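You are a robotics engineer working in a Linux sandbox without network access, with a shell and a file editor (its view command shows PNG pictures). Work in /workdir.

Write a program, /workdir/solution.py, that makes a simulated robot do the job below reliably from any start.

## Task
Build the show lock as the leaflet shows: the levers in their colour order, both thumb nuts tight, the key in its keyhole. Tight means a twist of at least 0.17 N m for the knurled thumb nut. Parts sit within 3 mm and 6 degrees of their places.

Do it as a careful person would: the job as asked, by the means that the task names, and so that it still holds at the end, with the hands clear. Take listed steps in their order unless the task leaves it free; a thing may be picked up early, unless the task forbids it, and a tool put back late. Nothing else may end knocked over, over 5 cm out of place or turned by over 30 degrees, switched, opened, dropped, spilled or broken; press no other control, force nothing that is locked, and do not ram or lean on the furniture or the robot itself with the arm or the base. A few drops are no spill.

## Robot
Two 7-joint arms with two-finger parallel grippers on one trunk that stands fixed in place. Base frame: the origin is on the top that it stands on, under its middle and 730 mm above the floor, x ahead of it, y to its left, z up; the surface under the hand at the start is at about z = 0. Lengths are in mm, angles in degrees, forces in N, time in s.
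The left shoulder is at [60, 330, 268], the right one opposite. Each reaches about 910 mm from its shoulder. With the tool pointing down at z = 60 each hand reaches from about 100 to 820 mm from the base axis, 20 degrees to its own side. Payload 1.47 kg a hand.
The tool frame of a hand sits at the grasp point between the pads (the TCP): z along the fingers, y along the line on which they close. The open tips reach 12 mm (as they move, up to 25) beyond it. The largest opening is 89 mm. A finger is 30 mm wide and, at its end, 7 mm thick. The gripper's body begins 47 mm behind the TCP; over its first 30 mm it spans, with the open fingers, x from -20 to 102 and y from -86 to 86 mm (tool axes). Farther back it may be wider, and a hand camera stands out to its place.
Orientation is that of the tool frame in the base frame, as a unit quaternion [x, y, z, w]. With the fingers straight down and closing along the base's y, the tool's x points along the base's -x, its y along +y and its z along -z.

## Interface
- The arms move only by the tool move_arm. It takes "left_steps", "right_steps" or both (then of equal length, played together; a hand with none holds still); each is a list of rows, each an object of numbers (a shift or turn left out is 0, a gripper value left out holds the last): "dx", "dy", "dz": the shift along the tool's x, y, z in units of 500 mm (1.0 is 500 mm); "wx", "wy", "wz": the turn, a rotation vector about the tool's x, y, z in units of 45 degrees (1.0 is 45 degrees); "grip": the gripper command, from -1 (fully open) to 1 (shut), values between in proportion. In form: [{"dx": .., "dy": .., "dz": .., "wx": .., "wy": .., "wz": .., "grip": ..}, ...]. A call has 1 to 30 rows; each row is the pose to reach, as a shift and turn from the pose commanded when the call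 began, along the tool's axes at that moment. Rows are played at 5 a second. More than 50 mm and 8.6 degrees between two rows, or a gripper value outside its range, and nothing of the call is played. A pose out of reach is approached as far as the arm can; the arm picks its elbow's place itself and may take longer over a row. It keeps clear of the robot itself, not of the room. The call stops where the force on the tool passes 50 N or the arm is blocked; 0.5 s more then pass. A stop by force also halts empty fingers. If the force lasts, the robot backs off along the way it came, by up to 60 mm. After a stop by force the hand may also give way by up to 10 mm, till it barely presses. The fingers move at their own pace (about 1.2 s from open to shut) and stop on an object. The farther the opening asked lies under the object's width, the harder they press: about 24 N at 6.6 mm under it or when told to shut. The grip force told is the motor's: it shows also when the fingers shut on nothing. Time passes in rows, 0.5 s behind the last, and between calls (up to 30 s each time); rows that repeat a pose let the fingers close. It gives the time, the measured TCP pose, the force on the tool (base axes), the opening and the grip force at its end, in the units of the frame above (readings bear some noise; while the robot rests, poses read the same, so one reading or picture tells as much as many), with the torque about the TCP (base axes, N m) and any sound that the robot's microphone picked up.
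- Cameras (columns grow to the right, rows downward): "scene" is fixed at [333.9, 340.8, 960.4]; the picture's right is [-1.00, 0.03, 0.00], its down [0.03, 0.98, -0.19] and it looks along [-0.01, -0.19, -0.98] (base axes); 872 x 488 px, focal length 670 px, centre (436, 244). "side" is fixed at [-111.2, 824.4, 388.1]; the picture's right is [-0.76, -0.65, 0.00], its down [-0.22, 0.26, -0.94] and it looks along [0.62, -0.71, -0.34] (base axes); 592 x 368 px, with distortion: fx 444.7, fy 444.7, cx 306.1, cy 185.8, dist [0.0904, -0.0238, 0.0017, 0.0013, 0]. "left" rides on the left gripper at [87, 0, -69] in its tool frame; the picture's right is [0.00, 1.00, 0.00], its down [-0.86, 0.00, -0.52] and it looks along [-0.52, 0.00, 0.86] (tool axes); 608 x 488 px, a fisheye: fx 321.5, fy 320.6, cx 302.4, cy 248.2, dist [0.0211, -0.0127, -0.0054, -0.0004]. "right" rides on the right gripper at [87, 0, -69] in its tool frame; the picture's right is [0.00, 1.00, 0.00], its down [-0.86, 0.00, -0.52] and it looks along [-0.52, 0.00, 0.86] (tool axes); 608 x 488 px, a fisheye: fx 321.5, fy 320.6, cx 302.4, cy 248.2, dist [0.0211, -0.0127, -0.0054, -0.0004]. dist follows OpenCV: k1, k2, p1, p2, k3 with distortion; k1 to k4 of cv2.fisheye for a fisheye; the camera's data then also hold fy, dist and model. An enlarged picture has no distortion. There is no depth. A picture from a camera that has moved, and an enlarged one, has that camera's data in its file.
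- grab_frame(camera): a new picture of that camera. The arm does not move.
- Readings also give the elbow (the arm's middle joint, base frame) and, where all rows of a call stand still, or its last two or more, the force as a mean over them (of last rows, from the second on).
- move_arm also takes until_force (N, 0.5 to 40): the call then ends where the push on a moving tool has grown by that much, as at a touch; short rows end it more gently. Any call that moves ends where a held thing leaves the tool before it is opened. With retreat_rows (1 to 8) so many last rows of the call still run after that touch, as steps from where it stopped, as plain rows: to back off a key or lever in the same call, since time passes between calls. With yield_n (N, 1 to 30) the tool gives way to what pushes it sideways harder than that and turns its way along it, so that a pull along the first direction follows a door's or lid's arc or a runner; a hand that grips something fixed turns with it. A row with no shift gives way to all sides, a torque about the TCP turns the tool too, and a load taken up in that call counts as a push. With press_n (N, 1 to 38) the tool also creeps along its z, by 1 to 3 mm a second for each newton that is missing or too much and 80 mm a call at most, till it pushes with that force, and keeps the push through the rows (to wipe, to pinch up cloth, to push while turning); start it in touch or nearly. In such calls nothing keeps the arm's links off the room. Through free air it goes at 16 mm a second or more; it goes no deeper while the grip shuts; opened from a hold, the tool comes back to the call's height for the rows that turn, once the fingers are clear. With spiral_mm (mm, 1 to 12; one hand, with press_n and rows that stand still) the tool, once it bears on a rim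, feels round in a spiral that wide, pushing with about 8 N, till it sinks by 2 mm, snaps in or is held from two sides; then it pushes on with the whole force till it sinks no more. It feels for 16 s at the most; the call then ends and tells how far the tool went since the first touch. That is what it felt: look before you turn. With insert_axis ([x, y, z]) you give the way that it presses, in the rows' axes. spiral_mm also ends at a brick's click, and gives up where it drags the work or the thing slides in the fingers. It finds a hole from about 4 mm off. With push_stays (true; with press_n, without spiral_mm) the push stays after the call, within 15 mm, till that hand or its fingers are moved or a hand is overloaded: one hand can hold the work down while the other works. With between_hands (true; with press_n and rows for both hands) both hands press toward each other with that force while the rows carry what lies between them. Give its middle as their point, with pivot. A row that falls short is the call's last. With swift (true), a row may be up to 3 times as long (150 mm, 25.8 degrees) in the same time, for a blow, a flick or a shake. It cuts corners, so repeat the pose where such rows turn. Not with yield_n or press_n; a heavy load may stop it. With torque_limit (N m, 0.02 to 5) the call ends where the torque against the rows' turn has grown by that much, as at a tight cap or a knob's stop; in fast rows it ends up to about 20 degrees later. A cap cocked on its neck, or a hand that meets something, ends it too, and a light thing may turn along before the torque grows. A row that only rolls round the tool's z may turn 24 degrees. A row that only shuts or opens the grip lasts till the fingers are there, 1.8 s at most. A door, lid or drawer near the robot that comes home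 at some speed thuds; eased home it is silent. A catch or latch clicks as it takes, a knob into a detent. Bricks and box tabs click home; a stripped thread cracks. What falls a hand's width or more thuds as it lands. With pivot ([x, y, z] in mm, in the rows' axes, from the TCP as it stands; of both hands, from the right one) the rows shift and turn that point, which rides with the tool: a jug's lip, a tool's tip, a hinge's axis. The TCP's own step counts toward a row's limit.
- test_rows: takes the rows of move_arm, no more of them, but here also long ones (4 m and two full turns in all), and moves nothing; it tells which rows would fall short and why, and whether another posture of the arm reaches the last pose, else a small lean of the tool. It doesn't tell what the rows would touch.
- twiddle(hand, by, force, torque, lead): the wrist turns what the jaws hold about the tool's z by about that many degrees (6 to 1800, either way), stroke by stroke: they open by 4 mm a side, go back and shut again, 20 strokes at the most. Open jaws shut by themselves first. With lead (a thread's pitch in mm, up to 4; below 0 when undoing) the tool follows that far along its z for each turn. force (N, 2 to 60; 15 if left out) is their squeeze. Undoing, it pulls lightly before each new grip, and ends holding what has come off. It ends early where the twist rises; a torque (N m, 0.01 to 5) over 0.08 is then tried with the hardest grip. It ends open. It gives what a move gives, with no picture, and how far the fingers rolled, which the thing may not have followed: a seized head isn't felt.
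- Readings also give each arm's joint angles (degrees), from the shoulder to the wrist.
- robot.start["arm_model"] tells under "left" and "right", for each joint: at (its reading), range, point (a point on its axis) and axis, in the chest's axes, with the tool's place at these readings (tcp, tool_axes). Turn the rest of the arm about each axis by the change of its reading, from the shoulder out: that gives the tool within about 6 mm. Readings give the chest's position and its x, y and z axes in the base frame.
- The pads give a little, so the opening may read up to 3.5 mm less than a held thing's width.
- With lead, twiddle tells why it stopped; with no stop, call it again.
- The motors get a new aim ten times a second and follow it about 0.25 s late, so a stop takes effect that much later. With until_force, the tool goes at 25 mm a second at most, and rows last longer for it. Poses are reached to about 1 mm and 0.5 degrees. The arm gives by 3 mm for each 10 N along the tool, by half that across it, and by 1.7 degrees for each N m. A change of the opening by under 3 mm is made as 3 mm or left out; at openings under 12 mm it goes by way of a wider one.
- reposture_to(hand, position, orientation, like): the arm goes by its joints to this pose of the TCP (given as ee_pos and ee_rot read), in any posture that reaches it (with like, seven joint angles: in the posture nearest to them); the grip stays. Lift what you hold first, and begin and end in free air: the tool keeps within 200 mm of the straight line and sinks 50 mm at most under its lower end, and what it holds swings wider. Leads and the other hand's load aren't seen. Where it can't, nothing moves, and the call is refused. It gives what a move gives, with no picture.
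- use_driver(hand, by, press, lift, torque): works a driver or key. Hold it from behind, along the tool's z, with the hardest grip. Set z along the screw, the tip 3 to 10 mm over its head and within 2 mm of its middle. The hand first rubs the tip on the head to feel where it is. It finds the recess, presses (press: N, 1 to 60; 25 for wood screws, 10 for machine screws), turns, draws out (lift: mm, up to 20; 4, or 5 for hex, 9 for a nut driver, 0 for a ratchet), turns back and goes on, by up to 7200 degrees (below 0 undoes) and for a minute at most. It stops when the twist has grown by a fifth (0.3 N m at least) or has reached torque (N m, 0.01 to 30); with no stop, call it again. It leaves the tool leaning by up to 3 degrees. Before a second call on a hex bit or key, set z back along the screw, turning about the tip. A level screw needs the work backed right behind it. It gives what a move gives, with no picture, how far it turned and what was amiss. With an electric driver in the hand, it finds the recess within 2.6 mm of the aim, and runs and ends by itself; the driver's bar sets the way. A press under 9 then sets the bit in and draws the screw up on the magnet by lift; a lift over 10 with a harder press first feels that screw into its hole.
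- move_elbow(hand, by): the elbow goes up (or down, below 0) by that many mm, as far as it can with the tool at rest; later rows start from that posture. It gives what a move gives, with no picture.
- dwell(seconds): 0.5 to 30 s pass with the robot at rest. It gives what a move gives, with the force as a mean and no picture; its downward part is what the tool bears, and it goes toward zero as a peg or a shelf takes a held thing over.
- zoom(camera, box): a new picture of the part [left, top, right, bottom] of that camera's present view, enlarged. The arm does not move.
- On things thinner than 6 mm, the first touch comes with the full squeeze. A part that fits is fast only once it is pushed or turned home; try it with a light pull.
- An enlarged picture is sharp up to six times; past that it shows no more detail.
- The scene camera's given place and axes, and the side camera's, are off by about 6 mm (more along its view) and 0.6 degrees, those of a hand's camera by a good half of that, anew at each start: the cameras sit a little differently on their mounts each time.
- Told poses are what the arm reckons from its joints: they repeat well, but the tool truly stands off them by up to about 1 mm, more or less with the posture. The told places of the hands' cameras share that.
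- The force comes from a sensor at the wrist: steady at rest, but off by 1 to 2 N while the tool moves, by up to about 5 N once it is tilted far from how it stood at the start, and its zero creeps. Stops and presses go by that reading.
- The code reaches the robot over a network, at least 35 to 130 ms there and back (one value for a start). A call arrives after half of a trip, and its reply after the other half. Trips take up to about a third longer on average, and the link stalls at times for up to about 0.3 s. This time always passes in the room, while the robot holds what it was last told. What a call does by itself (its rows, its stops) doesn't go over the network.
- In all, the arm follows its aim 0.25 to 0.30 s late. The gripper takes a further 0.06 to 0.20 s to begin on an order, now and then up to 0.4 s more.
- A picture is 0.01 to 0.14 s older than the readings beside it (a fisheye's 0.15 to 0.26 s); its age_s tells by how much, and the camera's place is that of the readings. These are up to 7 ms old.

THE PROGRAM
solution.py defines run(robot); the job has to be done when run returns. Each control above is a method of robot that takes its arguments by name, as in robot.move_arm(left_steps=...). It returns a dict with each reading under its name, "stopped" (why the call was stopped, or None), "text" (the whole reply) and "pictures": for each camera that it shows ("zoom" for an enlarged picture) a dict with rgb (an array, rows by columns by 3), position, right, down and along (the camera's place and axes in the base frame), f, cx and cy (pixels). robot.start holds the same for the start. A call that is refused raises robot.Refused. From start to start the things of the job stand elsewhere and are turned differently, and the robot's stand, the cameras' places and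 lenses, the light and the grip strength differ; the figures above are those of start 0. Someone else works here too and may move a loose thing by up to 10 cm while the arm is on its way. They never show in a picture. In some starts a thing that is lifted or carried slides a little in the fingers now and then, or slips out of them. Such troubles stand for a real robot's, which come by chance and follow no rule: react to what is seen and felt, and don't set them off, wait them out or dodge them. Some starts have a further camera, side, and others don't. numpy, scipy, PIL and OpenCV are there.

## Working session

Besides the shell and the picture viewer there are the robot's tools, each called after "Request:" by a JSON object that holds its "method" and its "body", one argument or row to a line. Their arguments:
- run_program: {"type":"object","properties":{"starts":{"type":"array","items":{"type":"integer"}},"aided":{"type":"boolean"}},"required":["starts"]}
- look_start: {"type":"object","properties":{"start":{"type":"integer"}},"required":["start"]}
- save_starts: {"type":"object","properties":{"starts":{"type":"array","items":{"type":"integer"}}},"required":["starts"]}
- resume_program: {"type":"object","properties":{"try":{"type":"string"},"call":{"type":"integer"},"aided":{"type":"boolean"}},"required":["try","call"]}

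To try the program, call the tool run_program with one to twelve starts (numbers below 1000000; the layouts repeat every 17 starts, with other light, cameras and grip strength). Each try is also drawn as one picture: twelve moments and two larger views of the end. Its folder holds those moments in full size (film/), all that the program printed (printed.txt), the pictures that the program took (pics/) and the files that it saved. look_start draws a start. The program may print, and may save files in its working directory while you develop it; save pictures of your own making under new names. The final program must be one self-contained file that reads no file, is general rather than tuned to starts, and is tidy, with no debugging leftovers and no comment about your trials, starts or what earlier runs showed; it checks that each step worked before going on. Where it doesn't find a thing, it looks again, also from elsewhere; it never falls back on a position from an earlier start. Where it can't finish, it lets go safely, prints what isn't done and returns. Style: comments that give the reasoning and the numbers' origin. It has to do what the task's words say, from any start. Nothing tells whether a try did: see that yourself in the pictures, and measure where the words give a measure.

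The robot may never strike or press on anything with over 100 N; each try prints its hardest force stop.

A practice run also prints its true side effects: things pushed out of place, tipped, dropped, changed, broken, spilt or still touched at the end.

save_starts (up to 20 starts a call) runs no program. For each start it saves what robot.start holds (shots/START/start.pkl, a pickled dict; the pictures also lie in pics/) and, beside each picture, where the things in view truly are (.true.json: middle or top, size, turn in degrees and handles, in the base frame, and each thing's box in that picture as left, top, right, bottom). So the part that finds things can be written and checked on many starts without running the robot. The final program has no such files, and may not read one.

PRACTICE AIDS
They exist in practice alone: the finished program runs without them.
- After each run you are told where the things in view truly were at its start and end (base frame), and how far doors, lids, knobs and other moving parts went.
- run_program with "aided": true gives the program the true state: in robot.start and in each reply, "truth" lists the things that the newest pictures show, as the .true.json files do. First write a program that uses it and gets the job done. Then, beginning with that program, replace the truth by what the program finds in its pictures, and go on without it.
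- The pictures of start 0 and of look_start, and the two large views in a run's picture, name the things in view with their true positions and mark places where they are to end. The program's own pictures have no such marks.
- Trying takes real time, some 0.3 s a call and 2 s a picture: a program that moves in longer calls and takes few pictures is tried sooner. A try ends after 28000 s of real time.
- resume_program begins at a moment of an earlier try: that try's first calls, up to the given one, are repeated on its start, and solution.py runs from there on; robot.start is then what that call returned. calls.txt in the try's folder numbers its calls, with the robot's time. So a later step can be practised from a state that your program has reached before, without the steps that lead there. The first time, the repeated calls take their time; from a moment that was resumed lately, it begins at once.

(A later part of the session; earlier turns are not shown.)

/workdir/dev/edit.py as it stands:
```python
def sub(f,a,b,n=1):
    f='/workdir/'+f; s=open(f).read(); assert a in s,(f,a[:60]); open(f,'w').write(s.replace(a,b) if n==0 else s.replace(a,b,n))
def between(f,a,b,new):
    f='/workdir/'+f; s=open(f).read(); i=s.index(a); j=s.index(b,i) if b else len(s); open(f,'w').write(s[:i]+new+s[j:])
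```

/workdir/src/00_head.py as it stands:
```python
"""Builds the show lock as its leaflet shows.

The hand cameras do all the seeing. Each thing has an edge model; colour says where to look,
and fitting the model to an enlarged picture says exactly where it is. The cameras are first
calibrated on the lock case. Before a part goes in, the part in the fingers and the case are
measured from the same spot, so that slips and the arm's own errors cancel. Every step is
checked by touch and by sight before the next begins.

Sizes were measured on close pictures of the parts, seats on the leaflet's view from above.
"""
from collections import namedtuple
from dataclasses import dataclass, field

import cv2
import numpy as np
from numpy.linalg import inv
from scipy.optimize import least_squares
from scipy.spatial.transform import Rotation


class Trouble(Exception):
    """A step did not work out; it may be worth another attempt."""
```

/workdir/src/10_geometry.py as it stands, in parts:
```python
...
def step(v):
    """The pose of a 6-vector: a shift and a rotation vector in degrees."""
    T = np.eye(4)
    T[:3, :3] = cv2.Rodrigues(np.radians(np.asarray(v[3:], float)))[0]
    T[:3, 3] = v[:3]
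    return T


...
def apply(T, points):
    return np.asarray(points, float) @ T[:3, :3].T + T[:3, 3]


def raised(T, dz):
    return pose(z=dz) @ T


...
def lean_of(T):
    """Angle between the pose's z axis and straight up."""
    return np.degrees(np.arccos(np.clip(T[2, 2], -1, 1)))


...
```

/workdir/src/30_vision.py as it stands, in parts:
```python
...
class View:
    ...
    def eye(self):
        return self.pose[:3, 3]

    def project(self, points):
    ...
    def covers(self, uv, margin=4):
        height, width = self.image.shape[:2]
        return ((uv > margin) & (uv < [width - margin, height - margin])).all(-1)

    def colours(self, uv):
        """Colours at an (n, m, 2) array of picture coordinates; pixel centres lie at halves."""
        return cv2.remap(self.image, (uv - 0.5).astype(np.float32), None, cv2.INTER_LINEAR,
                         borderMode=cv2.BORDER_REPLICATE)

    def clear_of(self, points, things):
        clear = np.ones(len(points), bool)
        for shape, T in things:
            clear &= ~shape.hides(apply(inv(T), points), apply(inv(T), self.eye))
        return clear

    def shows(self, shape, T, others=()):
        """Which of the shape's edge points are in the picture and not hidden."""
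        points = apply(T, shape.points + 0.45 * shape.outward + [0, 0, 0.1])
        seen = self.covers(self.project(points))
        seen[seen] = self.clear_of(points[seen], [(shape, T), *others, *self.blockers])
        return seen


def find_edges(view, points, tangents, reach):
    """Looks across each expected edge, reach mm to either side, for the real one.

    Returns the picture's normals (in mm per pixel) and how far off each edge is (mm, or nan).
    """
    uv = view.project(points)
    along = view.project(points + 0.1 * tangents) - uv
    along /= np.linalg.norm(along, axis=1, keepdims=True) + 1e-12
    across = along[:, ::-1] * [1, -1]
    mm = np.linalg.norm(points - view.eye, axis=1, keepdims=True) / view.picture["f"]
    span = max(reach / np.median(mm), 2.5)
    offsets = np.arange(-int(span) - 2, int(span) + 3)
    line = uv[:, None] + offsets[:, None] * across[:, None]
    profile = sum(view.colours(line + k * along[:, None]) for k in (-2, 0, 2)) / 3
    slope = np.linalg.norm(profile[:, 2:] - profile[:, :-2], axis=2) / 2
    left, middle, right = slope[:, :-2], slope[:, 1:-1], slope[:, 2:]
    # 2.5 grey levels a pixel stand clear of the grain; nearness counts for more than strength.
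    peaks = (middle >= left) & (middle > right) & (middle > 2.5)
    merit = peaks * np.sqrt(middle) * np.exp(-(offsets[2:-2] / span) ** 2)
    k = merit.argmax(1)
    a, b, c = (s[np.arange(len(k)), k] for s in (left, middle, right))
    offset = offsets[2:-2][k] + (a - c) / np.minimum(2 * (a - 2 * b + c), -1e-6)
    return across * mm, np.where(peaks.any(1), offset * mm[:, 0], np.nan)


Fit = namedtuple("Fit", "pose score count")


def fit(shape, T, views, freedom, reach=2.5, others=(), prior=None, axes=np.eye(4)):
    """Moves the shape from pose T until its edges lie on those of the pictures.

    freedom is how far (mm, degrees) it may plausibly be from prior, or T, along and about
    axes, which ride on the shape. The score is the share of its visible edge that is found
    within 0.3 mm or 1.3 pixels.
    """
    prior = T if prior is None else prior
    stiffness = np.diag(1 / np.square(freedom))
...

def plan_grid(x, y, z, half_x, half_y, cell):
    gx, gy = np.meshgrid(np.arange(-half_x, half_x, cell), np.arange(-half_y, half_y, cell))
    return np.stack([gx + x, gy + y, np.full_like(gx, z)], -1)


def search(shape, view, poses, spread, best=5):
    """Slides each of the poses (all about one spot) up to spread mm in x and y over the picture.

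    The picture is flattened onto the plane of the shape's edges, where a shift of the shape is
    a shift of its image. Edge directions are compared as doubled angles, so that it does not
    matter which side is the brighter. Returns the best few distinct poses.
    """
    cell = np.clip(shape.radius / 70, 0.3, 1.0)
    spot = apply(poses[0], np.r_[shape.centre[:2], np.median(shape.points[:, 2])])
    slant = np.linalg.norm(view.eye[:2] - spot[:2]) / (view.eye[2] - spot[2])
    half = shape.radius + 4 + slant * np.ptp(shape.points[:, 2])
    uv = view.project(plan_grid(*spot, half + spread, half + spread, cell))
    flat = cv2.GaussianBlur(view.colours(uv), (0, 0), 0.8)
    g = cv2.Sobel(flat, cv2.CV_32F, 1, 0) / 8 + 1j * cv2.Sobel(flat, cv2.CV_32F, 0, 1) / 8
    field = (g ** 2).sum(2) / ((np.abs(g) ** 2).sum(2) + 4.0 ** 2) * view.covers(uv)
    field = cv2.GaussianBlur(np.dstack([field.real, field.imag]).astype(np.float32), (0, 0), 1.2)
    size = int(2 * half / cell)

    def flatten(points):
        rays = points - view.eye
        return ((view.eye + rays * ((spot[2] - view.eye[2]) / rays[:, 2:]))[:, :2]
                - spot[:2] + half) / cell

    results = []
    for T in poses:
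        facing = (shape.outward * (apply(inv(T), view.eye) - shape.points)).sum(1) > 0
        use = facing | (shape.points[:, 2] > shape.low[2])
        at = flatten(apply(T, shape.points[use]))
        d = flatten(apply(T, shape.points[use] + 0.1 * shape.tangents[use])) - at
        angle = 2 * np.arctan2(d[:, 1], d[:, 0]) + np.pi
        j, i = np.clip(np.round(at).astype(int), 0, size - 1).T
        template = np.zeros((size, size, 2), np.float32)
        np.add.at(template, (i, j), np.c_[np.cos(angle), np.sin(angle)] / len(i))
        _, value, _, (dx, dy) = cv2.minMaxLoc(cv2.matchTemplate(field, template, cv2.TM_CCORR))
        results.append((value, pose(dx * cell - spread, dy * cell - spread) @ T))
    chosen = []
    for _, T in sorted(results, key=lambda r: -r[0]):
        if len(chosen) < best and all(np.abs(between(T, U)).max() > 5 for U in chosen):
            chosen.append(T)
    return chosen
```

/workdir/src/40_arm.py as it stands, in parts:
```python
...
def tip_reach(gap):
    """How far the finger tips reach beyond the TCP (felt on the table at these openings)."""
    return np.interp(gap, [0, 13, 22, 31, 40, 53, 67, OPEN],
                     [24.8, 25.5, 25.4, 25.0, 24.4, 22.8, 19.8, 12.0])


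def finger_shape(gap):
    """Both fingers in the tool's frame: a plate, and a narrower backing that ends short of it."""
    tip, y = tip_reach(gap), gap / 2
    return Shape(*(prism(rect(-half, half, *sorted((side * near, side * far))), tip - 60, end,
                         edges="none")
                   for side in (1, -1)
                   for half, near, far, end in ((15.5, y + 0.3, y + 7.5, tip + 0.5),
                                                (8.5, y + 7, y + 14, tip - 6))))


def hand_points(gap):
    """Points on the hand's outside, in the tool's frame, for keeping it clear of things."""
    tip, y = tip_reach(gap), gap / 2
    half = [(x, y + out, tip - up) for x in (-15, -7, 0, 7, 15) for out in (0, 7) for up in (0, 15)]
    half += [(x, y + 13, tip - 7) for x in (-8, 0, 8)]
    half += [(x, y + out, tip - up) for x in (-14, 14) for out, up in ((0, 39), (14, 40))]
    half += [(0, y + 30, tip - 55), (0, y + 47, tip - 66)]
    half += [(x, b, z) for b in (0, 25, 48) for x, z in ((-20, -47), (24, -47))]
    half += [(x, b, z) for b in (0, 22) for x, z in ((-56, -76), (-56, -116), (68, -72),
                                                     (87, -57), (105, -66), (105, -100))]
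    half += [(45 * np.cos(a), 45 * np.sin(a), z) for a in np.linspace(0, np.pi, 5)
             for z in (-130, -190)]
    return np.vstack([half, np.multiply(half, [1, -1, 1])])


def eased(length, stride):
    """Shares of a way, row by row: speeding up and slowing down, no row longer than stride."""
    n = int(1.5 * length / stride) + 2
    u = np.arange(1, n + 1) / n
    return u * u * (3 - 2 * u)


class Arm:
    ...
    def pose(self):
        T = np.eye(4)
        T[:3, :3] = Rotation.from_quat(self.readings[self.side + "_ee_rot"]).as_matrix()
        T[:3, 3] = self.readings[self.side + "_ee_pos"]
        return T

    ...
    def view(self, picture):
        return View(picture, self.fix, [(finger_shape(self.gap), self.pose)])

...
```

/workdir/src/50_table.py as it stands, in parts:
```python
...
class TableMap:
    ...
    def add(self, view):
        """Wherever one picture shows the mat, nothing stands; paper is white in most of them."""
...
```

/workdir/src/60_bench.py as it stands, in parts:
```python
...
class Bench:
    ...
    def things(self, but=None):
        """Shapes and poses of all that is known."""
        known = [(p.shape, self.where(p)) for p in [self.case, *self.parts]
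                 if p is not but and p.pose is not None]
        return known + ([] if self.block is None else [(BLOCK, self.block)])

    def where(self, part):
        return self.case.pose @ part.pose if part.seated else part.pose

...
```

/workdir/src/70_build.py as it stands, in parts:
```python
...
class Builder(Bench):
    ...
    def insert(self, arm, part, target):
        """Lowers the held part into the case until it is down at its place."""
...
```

View /workdir/m.png

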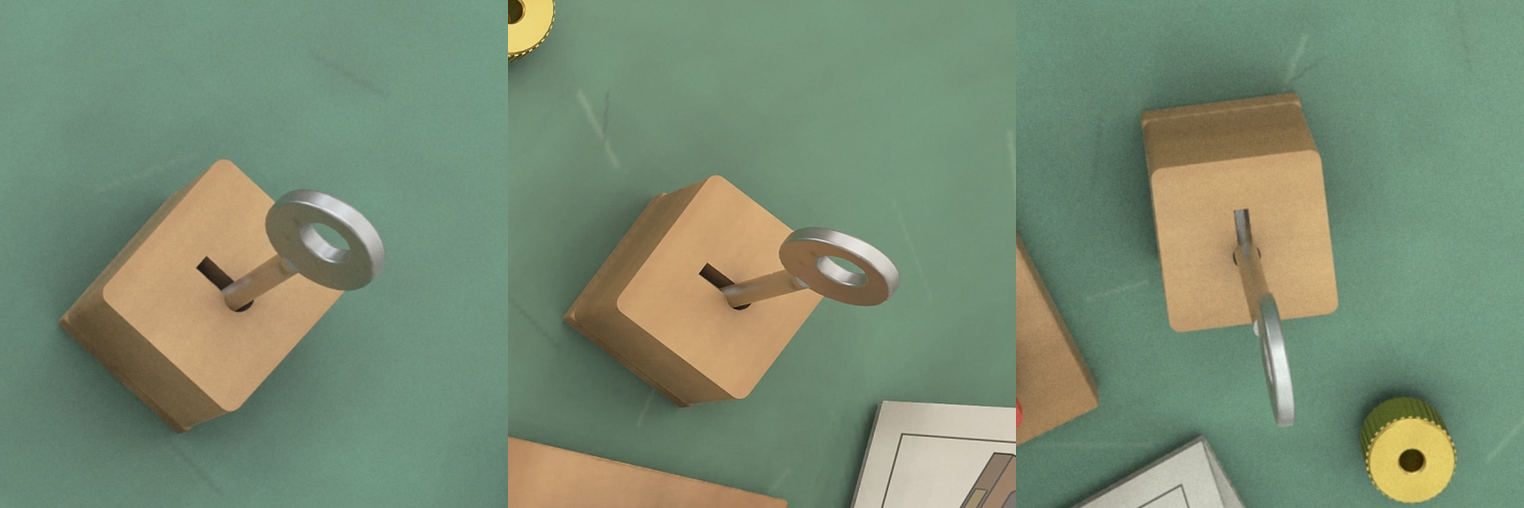

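```bash
cd /workdir && cp -r src /tmp/src_013 && mkdir -p keep && cp -r src keep/src_013 && cat > src/20_shapes.py <<'EOF'
# ---------------------------------------------------------------------------------------
# Shapes: stacks of prisms, whose edges are matched with the pictures
# ---------------------------------------------------------------------------------------

def arc(x, y, r, a0=0.0, a1=360.0):
    a = np.radians(np.linspace(a0, a1, int(abs(a1 - a0) / 7.5) + 2))
    return np.c_[x + r * np.cos(a), y + r * np.sin(a)]


def rect(x0, x1, y0, y1, r=0.0):
    return np.vstack([arc(x1 - r, y0 + r, r, -90, 0), arc(x1 - r, y1 - r, r, 0, 90),
                      arc(x0 + r, y1 - r, r, 90, 180), arc(x0 + r, y0 + r, r, 180, 270)])


def outline(*pieces):
    return np.vstack(pieces).astype(float)


def keyhole(x, y, r, width, length):
    """A round hole with a slot that runs toward -y."""
    a = np.degrees(np.arcsin(width / 2 / r))
    return outline(arc(x, y, r, a - 90, 270 - a),
                   [x - width / 2, y - length], [x + width / 2, y - length])


def at_height(points, z):
    return np.c_[points, np.full(len(points), z)]


def rim_edges(line, z, spacing):
    """Rows of point, tangent, outward normal and 1, which marks an edge as sharp."""
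    sides = np.roll(line, -1, 0) - line
    lengths = np.linalg.norm(sides, axis=1)
    ends = np.cumsum(lengths)
    count = max(12, int(ends[-1] / spacing))
    s = (np.arange(count) + 0.5) * ends[-1] / count
    i = np.searchsorted(ends, s)
    t = sides[i] / lengths[i, None]
    xy = line[i] + t * (s - ends[i] + lengths[i])[:, None]
    return np.c_[at_height(xy, z), at_height(t, 0), at_height(t[:, ::-1] * [1, -1], 0), np.ones(count)]


def side_edges(line, z0, z1, spacing):
    """The same for lines up the sides; a blunt one shows only to an eye that grazes it."""
    line = line[np.linalg.norm(np.roll(line, -1, 0) - line, axis=1) > 1e-6]
    after = unit(np.roll(line, -1, 0) - line)
    before = np.roll(after, 1, 0)
    bend = np.linalg.norm(after - before, axis=1) / 2
    rest = np.c_[np.tile([0, 0, 1], (len(line), 1)),
                 at_height(unit(after + before)[:, ::-1] * [1, -1], 0), np.where(bend > 0.25, 1, bend)]
    return np.vstack([np.c_[at_height(line, z), rest] for z in np.arange(z0 + 0.5, z1, spacing)])


# Outlines run anticlockwise. edges names those that show well from above: top, foot, sides.
Prism = namedtuple("Prism", "outer z0 z1 holes edges frame", defaults=((), "top", np.eye(4)))


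class Shape:
    CELL = 0.25

    def __init__(self, *prisms, spacing=1.0):
        self.prisms, self.spacing = prisms, spacing
        self.blocks = [apply(p.frame, np.vstack([at_height(p.outer, p.z0), at_height(p.outer, p.z1)]))
                       for p in prisms]
        self.corners = np.vstack(self.blocks)
        self.low, self.high = self.corners.min(0), self.corners.max(0)
        self.centre = (self.low + self.high) / 2
        self.radius = np.linalg.norm(self.corners - self.centre, axis=1).max()
        self._sample_edges()
        self._fill_cells()

    def _sample_edges(self):
        found = [np.zeros((0, 13))]
        for p in self.prisms:
            holes = [h[::-1] for h in p.holes]
            rims = {"top": ([p.outer, *holes], p.z1), "foot": ([p.outer], p.z0), "under": (holes, p.z0)}
            rows = [rim_edges(line, z, self.spacing) for name, (lines, z) in rims.items()
                    if name in p.edges for line in lines]
            if "sides" in p.edges:
                rows.append(side_edges(p.outer, p.z0, p.z1, self.spacing))
            for r in rows:
                # A probe lies just off the surface; if it can be seen, so can its edge.
                probes, R = r[:, :3] + 0.45 * r[:, 6:9] + [0, 0, 0.1], p.frame[:3, :3].T
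                found.append(np.c_[apply(p.frame, r[:, :3]), r[:, 3:6] @ R, r[:, 6:9] @ R,
                                   apply(p.frame, probes), r[:, 9]])
        self.points, self.tangents, self.outward, self.probes, self.bend = np.split(
            np.vstack(found), (3, 6, 9, 12), axis=1)

    def _fill_cells(self):
        """For each cell of the plan: the heights between which there is material."""
        self.origin = self.low[:2] - 1
        width, height = ((self.high[:2] + 1 - self.origin) / self.CELL).astype(int) + 1
        self.bottom = np.full((height, width), np.inf, np.float32)
        self.top = np.full((height, width), -np.inf, np.float32)
        for p, block in zip(self.prisms, self.blocks):
            pieces = [(p.outer, p.holes, p.z0, p.z1)]
            if lean_of(p.frame) > 1:
                # A prism on its side is filled with thin upright ones, one for each of its sides.
                a, b = np.split(block, 2)
                pieces = [(q[:, :2], (), *sorted((q[0, 2], block[:, 2].mean())))
                          for q in np.stack([a, np.roll(a, 1, 0), np.roll(b, 1, 0), b], 1)]
            for outer, holes, z0, z1 in pieces:
                mask = np.zeros((height, width), np.uint8)
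                for line, value in [(outer, 1)] + [(h, 0) for h in holes]:
                    cells = np.round((line - self.origin) / self.CELL * 16).astype(np.int32)
                    cv2.fillPoly(mask, [cells], value, shift=4)
                self.bottom[mask > 0] = np.minimum(self.bottom[mask > 0], z0)
                self.top[mask > 0] = np.maximum(self.top[mask > 0], z1)

    @cached_property
    def whole(self):
        """The shape with all its edges, for when it is seen from the side or from below."""
        return Shape(*(p._replace(edges="top foot under sides") for p in self.prisms),
                     spacing=self.spacing)

    def contains(self, points):
        cells = np.round((points[..., :2] - self.origin) / self.CELL).astype(int)
        i = np.clip(cells[..., 1], 0, self.top.shape[0] - 1)
        j = np.clip(cells[..., 0], 0, self.top.shape[1] - 1)
        return (points[..., 2] > self.bottom[i, j]) & (points[..., 2] < self.top[i, j])

    def hides(self, points, eye):
        """Which points this shape hides from the eye (both in the shape's frame)."""
        rays = eye - points
        rays[np.abs(rays) < 1e-9] = 1e-9
        a, b = (self.low - points) / rays, (self.high - points) / rays
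        enter = np.maximum(np.minimum(a, b).max(1), 0)
        leave = np.minimum(np.maximum(a, b).min(1), 1)
        hidden = np.zeros(len(points), bool)
        hit = leave > enter
        t = enter[hit, None] + (leave - enter)[hit, None] * np.linspace(0.01, 0.99, 60)
        hidden[hit] = self.contains(points[hit, None] + t[..., None] * rays[hit, None]).any(1)
        return hidden

    def shows(self, eye):
        """Which of its own edge points the eye sees, and not end on."""
        rays = unit(eye - self.points)
        across = np.linalg.norm(np.cross(rays, self.tangents), axis=1)
        seen = (across > 0.3) & (np.abs((rays * self.outward).sum(1)) < 1.01 * across * self.bend[:, 0])
        seen[seen] = ~self.hides(self.probes[seen], eye)
        return seen

    @cached_property
    def balance(self):
        """Its centre of mass."""
        i, j = np.nonzero(self.top > self.bottom)
        middles = np.c_[self.origin + np.c_[j, i] * self.CELL, (self.top[i, j] + self.bottom[i, j]) / 2]
        return np.average(middles, 0, self.top[i, j] - self.bottom[i, j])

    @cached_property
    def hull(self):
        return ConvexHull(self.corners - self.balance).equations

    def settles(self, down):
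        """Which of its directions ends up pointing down if it is let go with this one down.

        It tips onto the face of its hull that lies under its centre of mass, again and again.
        """
        face = None
        while face != (face := np.argmin(self.hull[:, :3] @ down / self.hull[:, 3])):
            down = self.hull[face, :3]
        return down


EOF
cat > src/25_parts.py <<'EOF'
# ---------------------------------------------------------------------------------------
# The lock. The case's frame: middle of its board on the table, x toward the notched wall
# ---------------------------------------------------------------------------------------

FLOOR, RIM, COVER_TOP, STUD_TOP = 22.7, 46.7, 50.75, 62.0
PIVOT, FOLLOWER_SEAT, KEYWAY = (-22, 2), (-45, 26), (2, -27)
STUDS = (-50, -32), (50, 19.5)


def case_shape():
    wall = outline([64, -9.6], [61.1, -9.6], arc(58.7, -40.7, 2.4, 0, -90),
                   arc(-58.7, -40.7, 2.4, -90, -180), arc(-58.7, 40.7, 2.4, 180, 90),
                   arc(58.7, 40.7, 2.4, 90, 0), arc(58.7, 40.7, 5.3, 0, 90),
                   arc(-58.7, 40.7, 5.3, 90, 180), arc(-58.7, -40.7, 5.3, 180, 270),
                   arc(58.7, -40.7, 5.3, 270, 360))
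    fittings = [Prism(arc(*FOLLOWER_SEAT, 9.6), FLOOR, 26.2, [arc(*FOLLOWER_SEAT, 7.8)]),
                Prism(outline(arc(*KEYWAY, 10.4, -72, 252), arc(*KEYWAY, 8.1, 247, -67)),
                      FLOOR, 26.7),
                Prism(arc(*PIVOT, 3), FLOOR, 44, edges=""),
                Prism(arc(*PIVOT, 1.85), FLOOR, 46.5)]
    fittings += [Prism(arc(4, y, 1.15), FLOOR, 32.9) for y in (27.4, 38.6)]
    for stud in STUDS:
        fittings += [Prism(arc(*stud, 4.7), FLOOR, 46.9),
                     Prism(arc(*stud, 3), FLOOR, STUD_TOP - 1.5, edges=""),
                     Prism(arc(*stud, 2), FLOOR, STUD_TOP)]
    return Shape(Prism(rect(-84.75, 84.75, -61.75, 61.75), 0, 19.05),
                 Prism(rect(-64, 64, -46, 46, 5.3), 19.05, FLOOR, edges="foot"),
                 Prism(wall, FLOOR, RIM), Prism(rect(61.1, 64, 13.6, 25.3), FLOOR, RIM),
                 *fittings, spacing=1.5)


CASE = case_shape()
LATCH = Shape(Prism(outline([-51, -5.8], [-46.2, -5.8], [-46.2, -2.85], [23.1, -2.85],
                            [23.1, 2.85], [-46.2, 2.85], [-46.2, 5.8], [-51, 5.8]), 0, 8),
              Prism(outline([23.1, -6.7], [51, -6.7], [51, -5.1], [41, 6.7], [23.1, 6.7]), 0, 20),
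              spacing=0.7)
BOLT = Shape(Prism(outline([-56, -8], arc(-20, -10, 5, 156, 24), [18.5, -8], [18.5, 8], [-56, 8]),
                   0, 3.55, [rect(-47.5, -28.5, -3.5, 3.5, 3.49)]),
             Prism(rect(18.5, 55.85, -10.8, 10.8), 0.6, 20.55, edges="top foot"),
             Prism(rect(-5, -0.9, -2.35, 2.35), 0, 21.5), spacing=0.8)
FOLLOWER = Shape(Prism(arc(0, 0, 6.7), 0, 9.3, edges="foot"),
                 Prism(outline(arc(0, 0, 9.5, -71.3, 71.3), arc(0, 11, 3.05, 0, 180),
                               arc(0, 0, 9.5, 108.7, 251.3), arc(0, -11, 3.05, 180, 360)),
                       9.3, 16.2, edges="top foot"),
                 Prism(arc(0, 0, 6.8), 16.2, 32, [rect(-4, 4, -4, 4)]), spacing=0.5)
SLEEVE = Shape(Prism(outline(arc(0, 0, 7.5, -72.1, 252.1), arc(0, 0, 3.85, 233, -53)), 0, 23,
                     edges="top foot"), spacing=0.4)
LEVER = Shape(Prism(outline(arc(-21, 0, 8.47, 110, 250), [-4.5, -15], arc(25.9, -11.9, 3.1, -90, 0),
                            arc(25.9, 11.9, 3.1, 0, 90), [-4.5, 15]), 0, 3,
                    [arc(-21, 0, 3.48), rect(4.5, 11.45, -9.15, 5.65),
                     rect(16.5, 23.45, -9.15, 5.65)]), spacing=0.7)
COLLAR = Shape(Prism(arc(0, 0, 7.5), 0.4, 4.6, [arc(0, 0, 3.45)], "top foot"), spacing=0.4)
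COVER = Shape(Prism(rect(-64, 64, -46, 46, 5.15), 0, 3.95,
                    [arc(*FOLLOWER_SEAT, 7.8), keyhole(*KEYWAY, 4.2, 5.1, 12.55),
                     *(arc(*stud, 3.72) for stud in STUDS)], "top foot"),
              Prism(arc(-4, 10, 7), 3.95, 18.6, edges=""),
              Prism(arc(-4, 10, 8.47), 18.6, 22.05, edges="top foot"))
NUT = Shape(Prism(arc(0, 0, 7), 0, 4, [arc(0, 0, 3.15)], ""),
            Prism(arc(0, 0, 11.5), 4, 13, [arc(0, 0, 3.15)]), spacing=0.5)
KEY = Shape(Prism(arc(0, 0, 3), 0, 53, edges="foot sides"),
            Prism(rect(-1.2, 1.2, -11.7, -2), 6, 17.5, edges=""),
            Prism(arc(0, 0, 12.9), -2, 2, [arc(0, 0, 6)], "top foot under sides",
                  pose(z=64.5, pitch=90)), spacing=0.6)

# What the parts wait on: the key in a block, each lever on a rib of the rack.
BLOCK = Shape(Prism(rect(-22, 22, -22, 22, 3.2), 0, 30, [keyhole(0, 3.85, 3.6, 3.65, 12.35)]),
              spacing=0.8)
KEY_IN_BLOCK = pose(0, 4.1, 6, roll=2)
RIB = Shape(Prism(rect(-42, 42, -30, 30), 0, 10), Prism(rect(-27, 27, -7, 7), 10, 18))


EOF
cat > dev/e2.py <<'EOF'
from edit import *
sub('src/00_head.py','from dataclasses import dataclass, field\n','from dataclasses import dataclass, field\nfrom functools import cached_property\n')
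sub('src/00_head.py','from scipy.spatial.transform','from scipy.spatial import ConvexHull\nfrom scipy.spatial.transform')
sub('src/10_geometry.py','def raised(','''def unit(v):
    return v / (np.linalg.norm(v, axis=-1, keepdims=True) + 1e-12)


def raised(''')
f='src/30_vision.py'
between(f,'    def clear_of(','def find_edges','''    def shows(self, shape, T, others=()):
        """Which of the shape's edge points are in the picture and not hidden."""
        probes = apply(T, shape.probes)
        seen = shape.shows(apply(inv(T), self.eye)) & self.covers(self.project(probes))
        for other, U in [*others, *self.blockers]:
            seen[seen] = ~other.hides(apply(inv(U), probes[seen]), apply(inv(U), self.eye))
        return seen

    def model(self, shape, T):
        """The shape with the edges that are of use from this side."""
        return shape if unit(apply(inv(T), self.eye) - shape.centre)[2] > 0.55 else shape.whole


''')
sub(f,'''    along = view.project(points + 0.1 * tangents) - uv
    along /= np.linalg.norm(along, axis=1, keepdims=True) + 1e-12
''','''    along = unit(view.project(points + 0.1 * tangents) - uv)
''')
between(f,'def fit(','def plan_grid','''def fit(shape, T, view, freedom, reach=2.5, others=(), axes=None):
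    """Moves the shape from pose T until its edges lie on those of the picture.

    freedom is how far (mm, degrees) it may plausibly be from T, along and about axes, which
    ride on the shape and are level unless given. The score is the share of its visible edge
    that is found within 0.3 mm or 1.3 pixels.
    """
    axes = inv(T) @ pose(*apply(T, shape.centre)) if axes is None else axes
    start, stiffness = T @ axes, np.diag(1 / np.square(freedom))
    nudges = [axes @ step(0.01 * e) @ inv(axes) for e in np.eye(6)]
    for n, span in enumerate(np.r_[np.geomspace(reach, 0.5, 7), 0.5, 0.5]):
        if n % 4 == 0:
            seen = view.shows(shape, T, others)
        if seen.sum() < 20:
            return Fit(T, 0.0)
        local = shape.points[seen]
        points = apply(T, local)
        normals, miss = find_edges(view, points, shape.tangents[seen] @ T[:3, :3].T, span)
        found, uv = np.isfinite(miss), view.project(points)
        J = 100 * np.stack([((view.project(apply(T @ d, local)) - uv) * normals).sum(1)
                            for d in nudges], 1)
        J, miss, move = J[found], miss[found], np.zeros(6)
        strayed = between(start, T @ axes)
        for _ in range(4):
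            # Neighbouring points err alike, so each counts as a measurement good to 0.4 mm.
            weight = 1 / (1 + ((miss - J @ move) / (0.35 * span)) ** 2) ** 2 / 0.4 ** 2
            move = np.linalg.solve((J.T * weight) @ J + stiffness,
                                   (J.T * weight) @ miss - stiffness @ strayed)
        T = T @ axes @ step(move) @ inv(axes)
    limit = np.maximum(0.3, 1.3 * np.linalg.norm(normals[found], axis=1))
    return Fit(T, (np.abs(miss - J @ move) < limit).sum() / len(found))


def best_fit(shape, starts, *arguments, **options):
    return max((fit(shape, T, *arguments, **options) for T in starts), key=lambda f: f.score)


''')
sub(f,'Fit = namedtuple("Fit", "pose score count")','Fit = namedtuple("Fit", "pose score")')
between(f,'    cell = np.clip(shape.radius / 70','    chosen = []','''    cell = np.clip(shape.radius / 70, 0.3, 1.0)
    spot = np.median(apply(poses[0], shape.points), axis=0)
    spot[:2] = apply(poses[0], shape.centre)[:2]

    def flatten(points):
        rays = points - view.eye
        return (view.eye + rays * ((spot[2] - view.eye[2]) / rays[:, 2:]) - spot) @ [1, 1j, 0]

    drawings = []
    for T in poses:
        seen = shape.shows(apply(inv(T), view.eye))
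        at = flatten(apply(T, shape.points[seen]))
        along = flatten(apply(T, shape.points[seen] + 0.1 * shape.tangents[seen])) - at
        drawings.append((at, -along ** 2 / np.abs(along) / np.abs(along).sum()))
    half = max(np.abs(at).max() for at, _ in drawings) + 2
    uv = view.project(plan_grid(*spot, half + spread, half + spread, cell))
    flat = cv2.GaussianBlur(view.colours(uv), (0, 0), 0.8)
    g = cv2.Sobel(flat, cv2.CV_32F, 1, 0) / 8 + 1j * cv2.Sobel(flat, cv2.CV_32F, 0, 1) / 8
    edges = (g ** 2).sum(2) / ((np.abs(g) ** 2).sum(2) + 4.0 ** 2) * view.covers(uv)
    edges = cv2.GaussianBlur(np.dstack([edges.real, edges.imag]).astype(np.float32), (0, 0), 1.2)
    results = []
    for T, (at, weight) in zip(poses, drawings):
        template = np.zeros((int(2 * half / cell),) * 2 + (2,), np.float32)
        rows, columns = np.round((np.array([at.imag, at.real]) + half) / cell).astype(int)
        np.add.at(template, (rows, columns), np.c_[weight.real, weight.imag])
        _, value, _, (dx, dy) = cv2.minMaxLoc(cv2.matchTemplate(edges, template, cv2.TM_CCORR))
        results.append((value, pose(dx * cell - spread, dy * cell - spread) @ T))
''')
f='src/40_arm.py'
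between(f,'def finger_shape','def eased','''def finger_shape(gap):
    """Both fingers in the tool's frame: a plate, and a narrower backing that ends short of it.

    They are drawn 0.7 mm too thick, because edges that sink into the soft pads mislead.
    """
    tip, y = tip_reach(gap), gap / 2
    return Shape(*(Prism(rect(-half, half, *sorted((side * near, side * far))), tip - 60, end, (), "")
                   for side in (1, -1)
                   for half, near, far, end in ((15.5, y - 0.7, y + 7.5, tip + 0.5),
                                                (8.5, y + 7, y + 14, tip - 6))))


@cache
def hand_points(gap):
    """Points on the hand's outside, in the tool's frame, for keeping it clear of things."""
    tip, y = tip_reach(gap), gap / 2
    half = [(x, y + out, tip - up) for x in (-15, -7, 0, 7, 15) for out in (0, 7) for up in (0, 15)]
    half += [(x, y + 13, tip - 7) for x in (-8, 0, 8)]
    half += [(x, y + out, tip - up) for x in (-14, 14) for out, up in ((0, 39), (14, 40))]
    half += [(0, y + 30, tip - 55), (0, y + 47, tip - 66)]
    half += [(x, b, z) for b in (0, 25, 48) for x, z in ((-20, -47), (24, -47))]
    half += [(x, b, z) for b in (0, 22) for x, z in ((-56, -76), (-56, -116), (68, -72),
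                                                     (87, -57), (105, -66), (105, -100))]
    half += [(r * np.cos(a), r * np.sin(a), z) for a in np.linspace(0, np.pi, 5)
             for r, z in ((45, -130), (45, -190), (55, -250), (55, -310))]
    return np.vstack([half, np.multiply(half, [1, -1, 1])])


''')
sub('src/00_head.py','import cached_property','import cache, cached_property')
EOF
cd dev && python3 e2.py && cat > t5.py <<'EOF'
import sys,glob
sys.path.insert(0,'/workdir/dev')
for f in sorted(glob.glob('/workdir/src/[0-4][05]*.py'))[:-1]: exec(compile(open(f).read(),f,'exec'))
np.set_printoptions(suppress=True,precision=2,linewidth=150)
n=300; k=np.arange(n)+0.5; z=1-2*k/n; a=k*2.39996; D=np.c_[np.sqrt(1-z*z)*np.cos(a),np.sqrt(1-z*z)*np.sin(a),z]
for name in 'LATCH BOLT FOLLOWER SLEEVE LEVER COLLAR COVER NUT KEY'.split():
    s=globals()[name]; R=np.array([s.settles(d) for d in D]); out=[]
    while len(R):
        near=(R@R.T>0.95) if name not in('NUT','COLLAR') else abs(R[:,2:]-R[:,2])<0.1
        i=near.sum(1).argmax(); out.append((R[i],int(near[i].sum()))); R=R[~near[i]]
    print(name,s.balance,round(s.radius,1),len(s.points),len(s.whole.points),*[f'{d}x{c}' for d,c in out])
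EOF
python3 t5.py
```

```text
LATCH [16.22 -0.33  7.8 ] 52.4 352 932 [-0.01  1.   -0.  ]x92 [-0.01 -1.    0.  ]x91 [-0. -0. -1.]x67 [-0.16  0.    0.99]x49 [-1.  0.  0.]x1
BOLT [26.47 -0.02  8.99] 57.9 602 1210 [ 0.02 -0.   -1.  ]x83 [0.02 0.   1.  ]x73 [ 0. -1.  0.]x68 [0. 1. 0.]x65 [1. 0. 0.]x11
FOLLOWER [ 0.    0.   13.49] 17.4 529 4385 [-0.95  0.31  0.  ]x70 [ 0.95 -0.31  0.  ]x68 [0.95 0.31 0.  ]x68 [-0.95 -0.31 -0.  ]x67 [ 0.  0. -1.]x16 [ 0. -0.  1.]x9 [-0.  1. -0.]x1 [-0.   -0.78 -0.62]x1
SLEEVE [ 0.02  0.79 11.5 ] 13.8 348 5193 [ 0.32  0.95 -0.  ]x106 [-0.32  0.95  0.  ]x101 [-0.  0.  1.]x24 [ 0.  0. -1.]x24 [-0. -1.  0.]x22 [-0.59 -0.81  0.  ]x14 [ 0.37 -0.93 -0.  ]x9
LEVER [1.94 0.31 1.5 ] 31.8 378 956 [-0. -0. -1.]x140 [-0. -0.  1.]x139 [0. 1. 0.]x10 [ 0. -1.  0.]x9 [ 1. -0. -0.]x2
COLLAR [0.03 0.   2.5 ] 7.8 288 832 [ 0. -0.  1.]x109 [ 0.  0. -1.]x109 [ 0.46 -0.89 -0.  ]x82
COVER [0.35 0.74 2.91] 77.6 1106 2436 [ 0.   -0.36  0.93]x147 [-0. -0. -1.]x142 [-0.  1. -0.]x5 [-0. -1. -0.]x4 [-1.  0. -0.]x1 [1. 0. 0.]x1
NUT [0.   0.01 7.69] 13.2 183 1794 [-0.87  0.49  0.  ]x109 [-0.  0. -1.]x104 [ 0. -0.  1.]x87
KEY [ 0.01 -1.73 44.3 ] 38.8 5029 5216 [-1.   -0.08  0.  ]x135 [ 1.   -0.08  0.  ]x134 [-0.   -1.   -0.02]x17 [-0.    0.99 -0.15]x13 [-0. -0. -1.]x1
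```

```bash
cd /workdir; ls src dev keep runs; wc -l src/*.py; nproc
```

```text
dev:
above.png
build.sh
d_case.py
d_parts.py
d_parts2.py
debug.py
dims.py
e1.py
e2.py
edit.py
env.py
fix0.pkl
gather.py
lg.sh
logs.py
mkres.py
mont.py
offline.py
ortho.py
p_fine.py
probe_lib.py
t1.py
t2.py
t3.py
t4.py
t5.py
t_col.py
t_lab.py
t_p2.py
t_patch.py
t_ring.py

keep:
src_013

runs:
002_start0
003_start0
004_start0
005_start0
006_start0
007_start1
007_start15
007_start6
007_start9
008_start18
008_start30
009_start11
010_start11
011_start11
012_start11
013_start11
013_start13
013_start16

src:
00_head.py
10_geometry.py
20_shapes.py
25_parts.py
30_vision.py
35_colour.py
40_arm.py
45_job.py
50_table.py
60_bench.py
70_build.py
   26 src/00_head.py
   55 src/10_geometry.py
  164 src/20_shapes.py
   71 src/25_parts.py
  165 src/30_vision.py
   33 src/35_colour.py
  233 src/40_arm.py
   75 src/45_job.py
  132 src/50_table.py
  179 src/60_bench.py
  243 src/70_build.py
 1376 total
2
```

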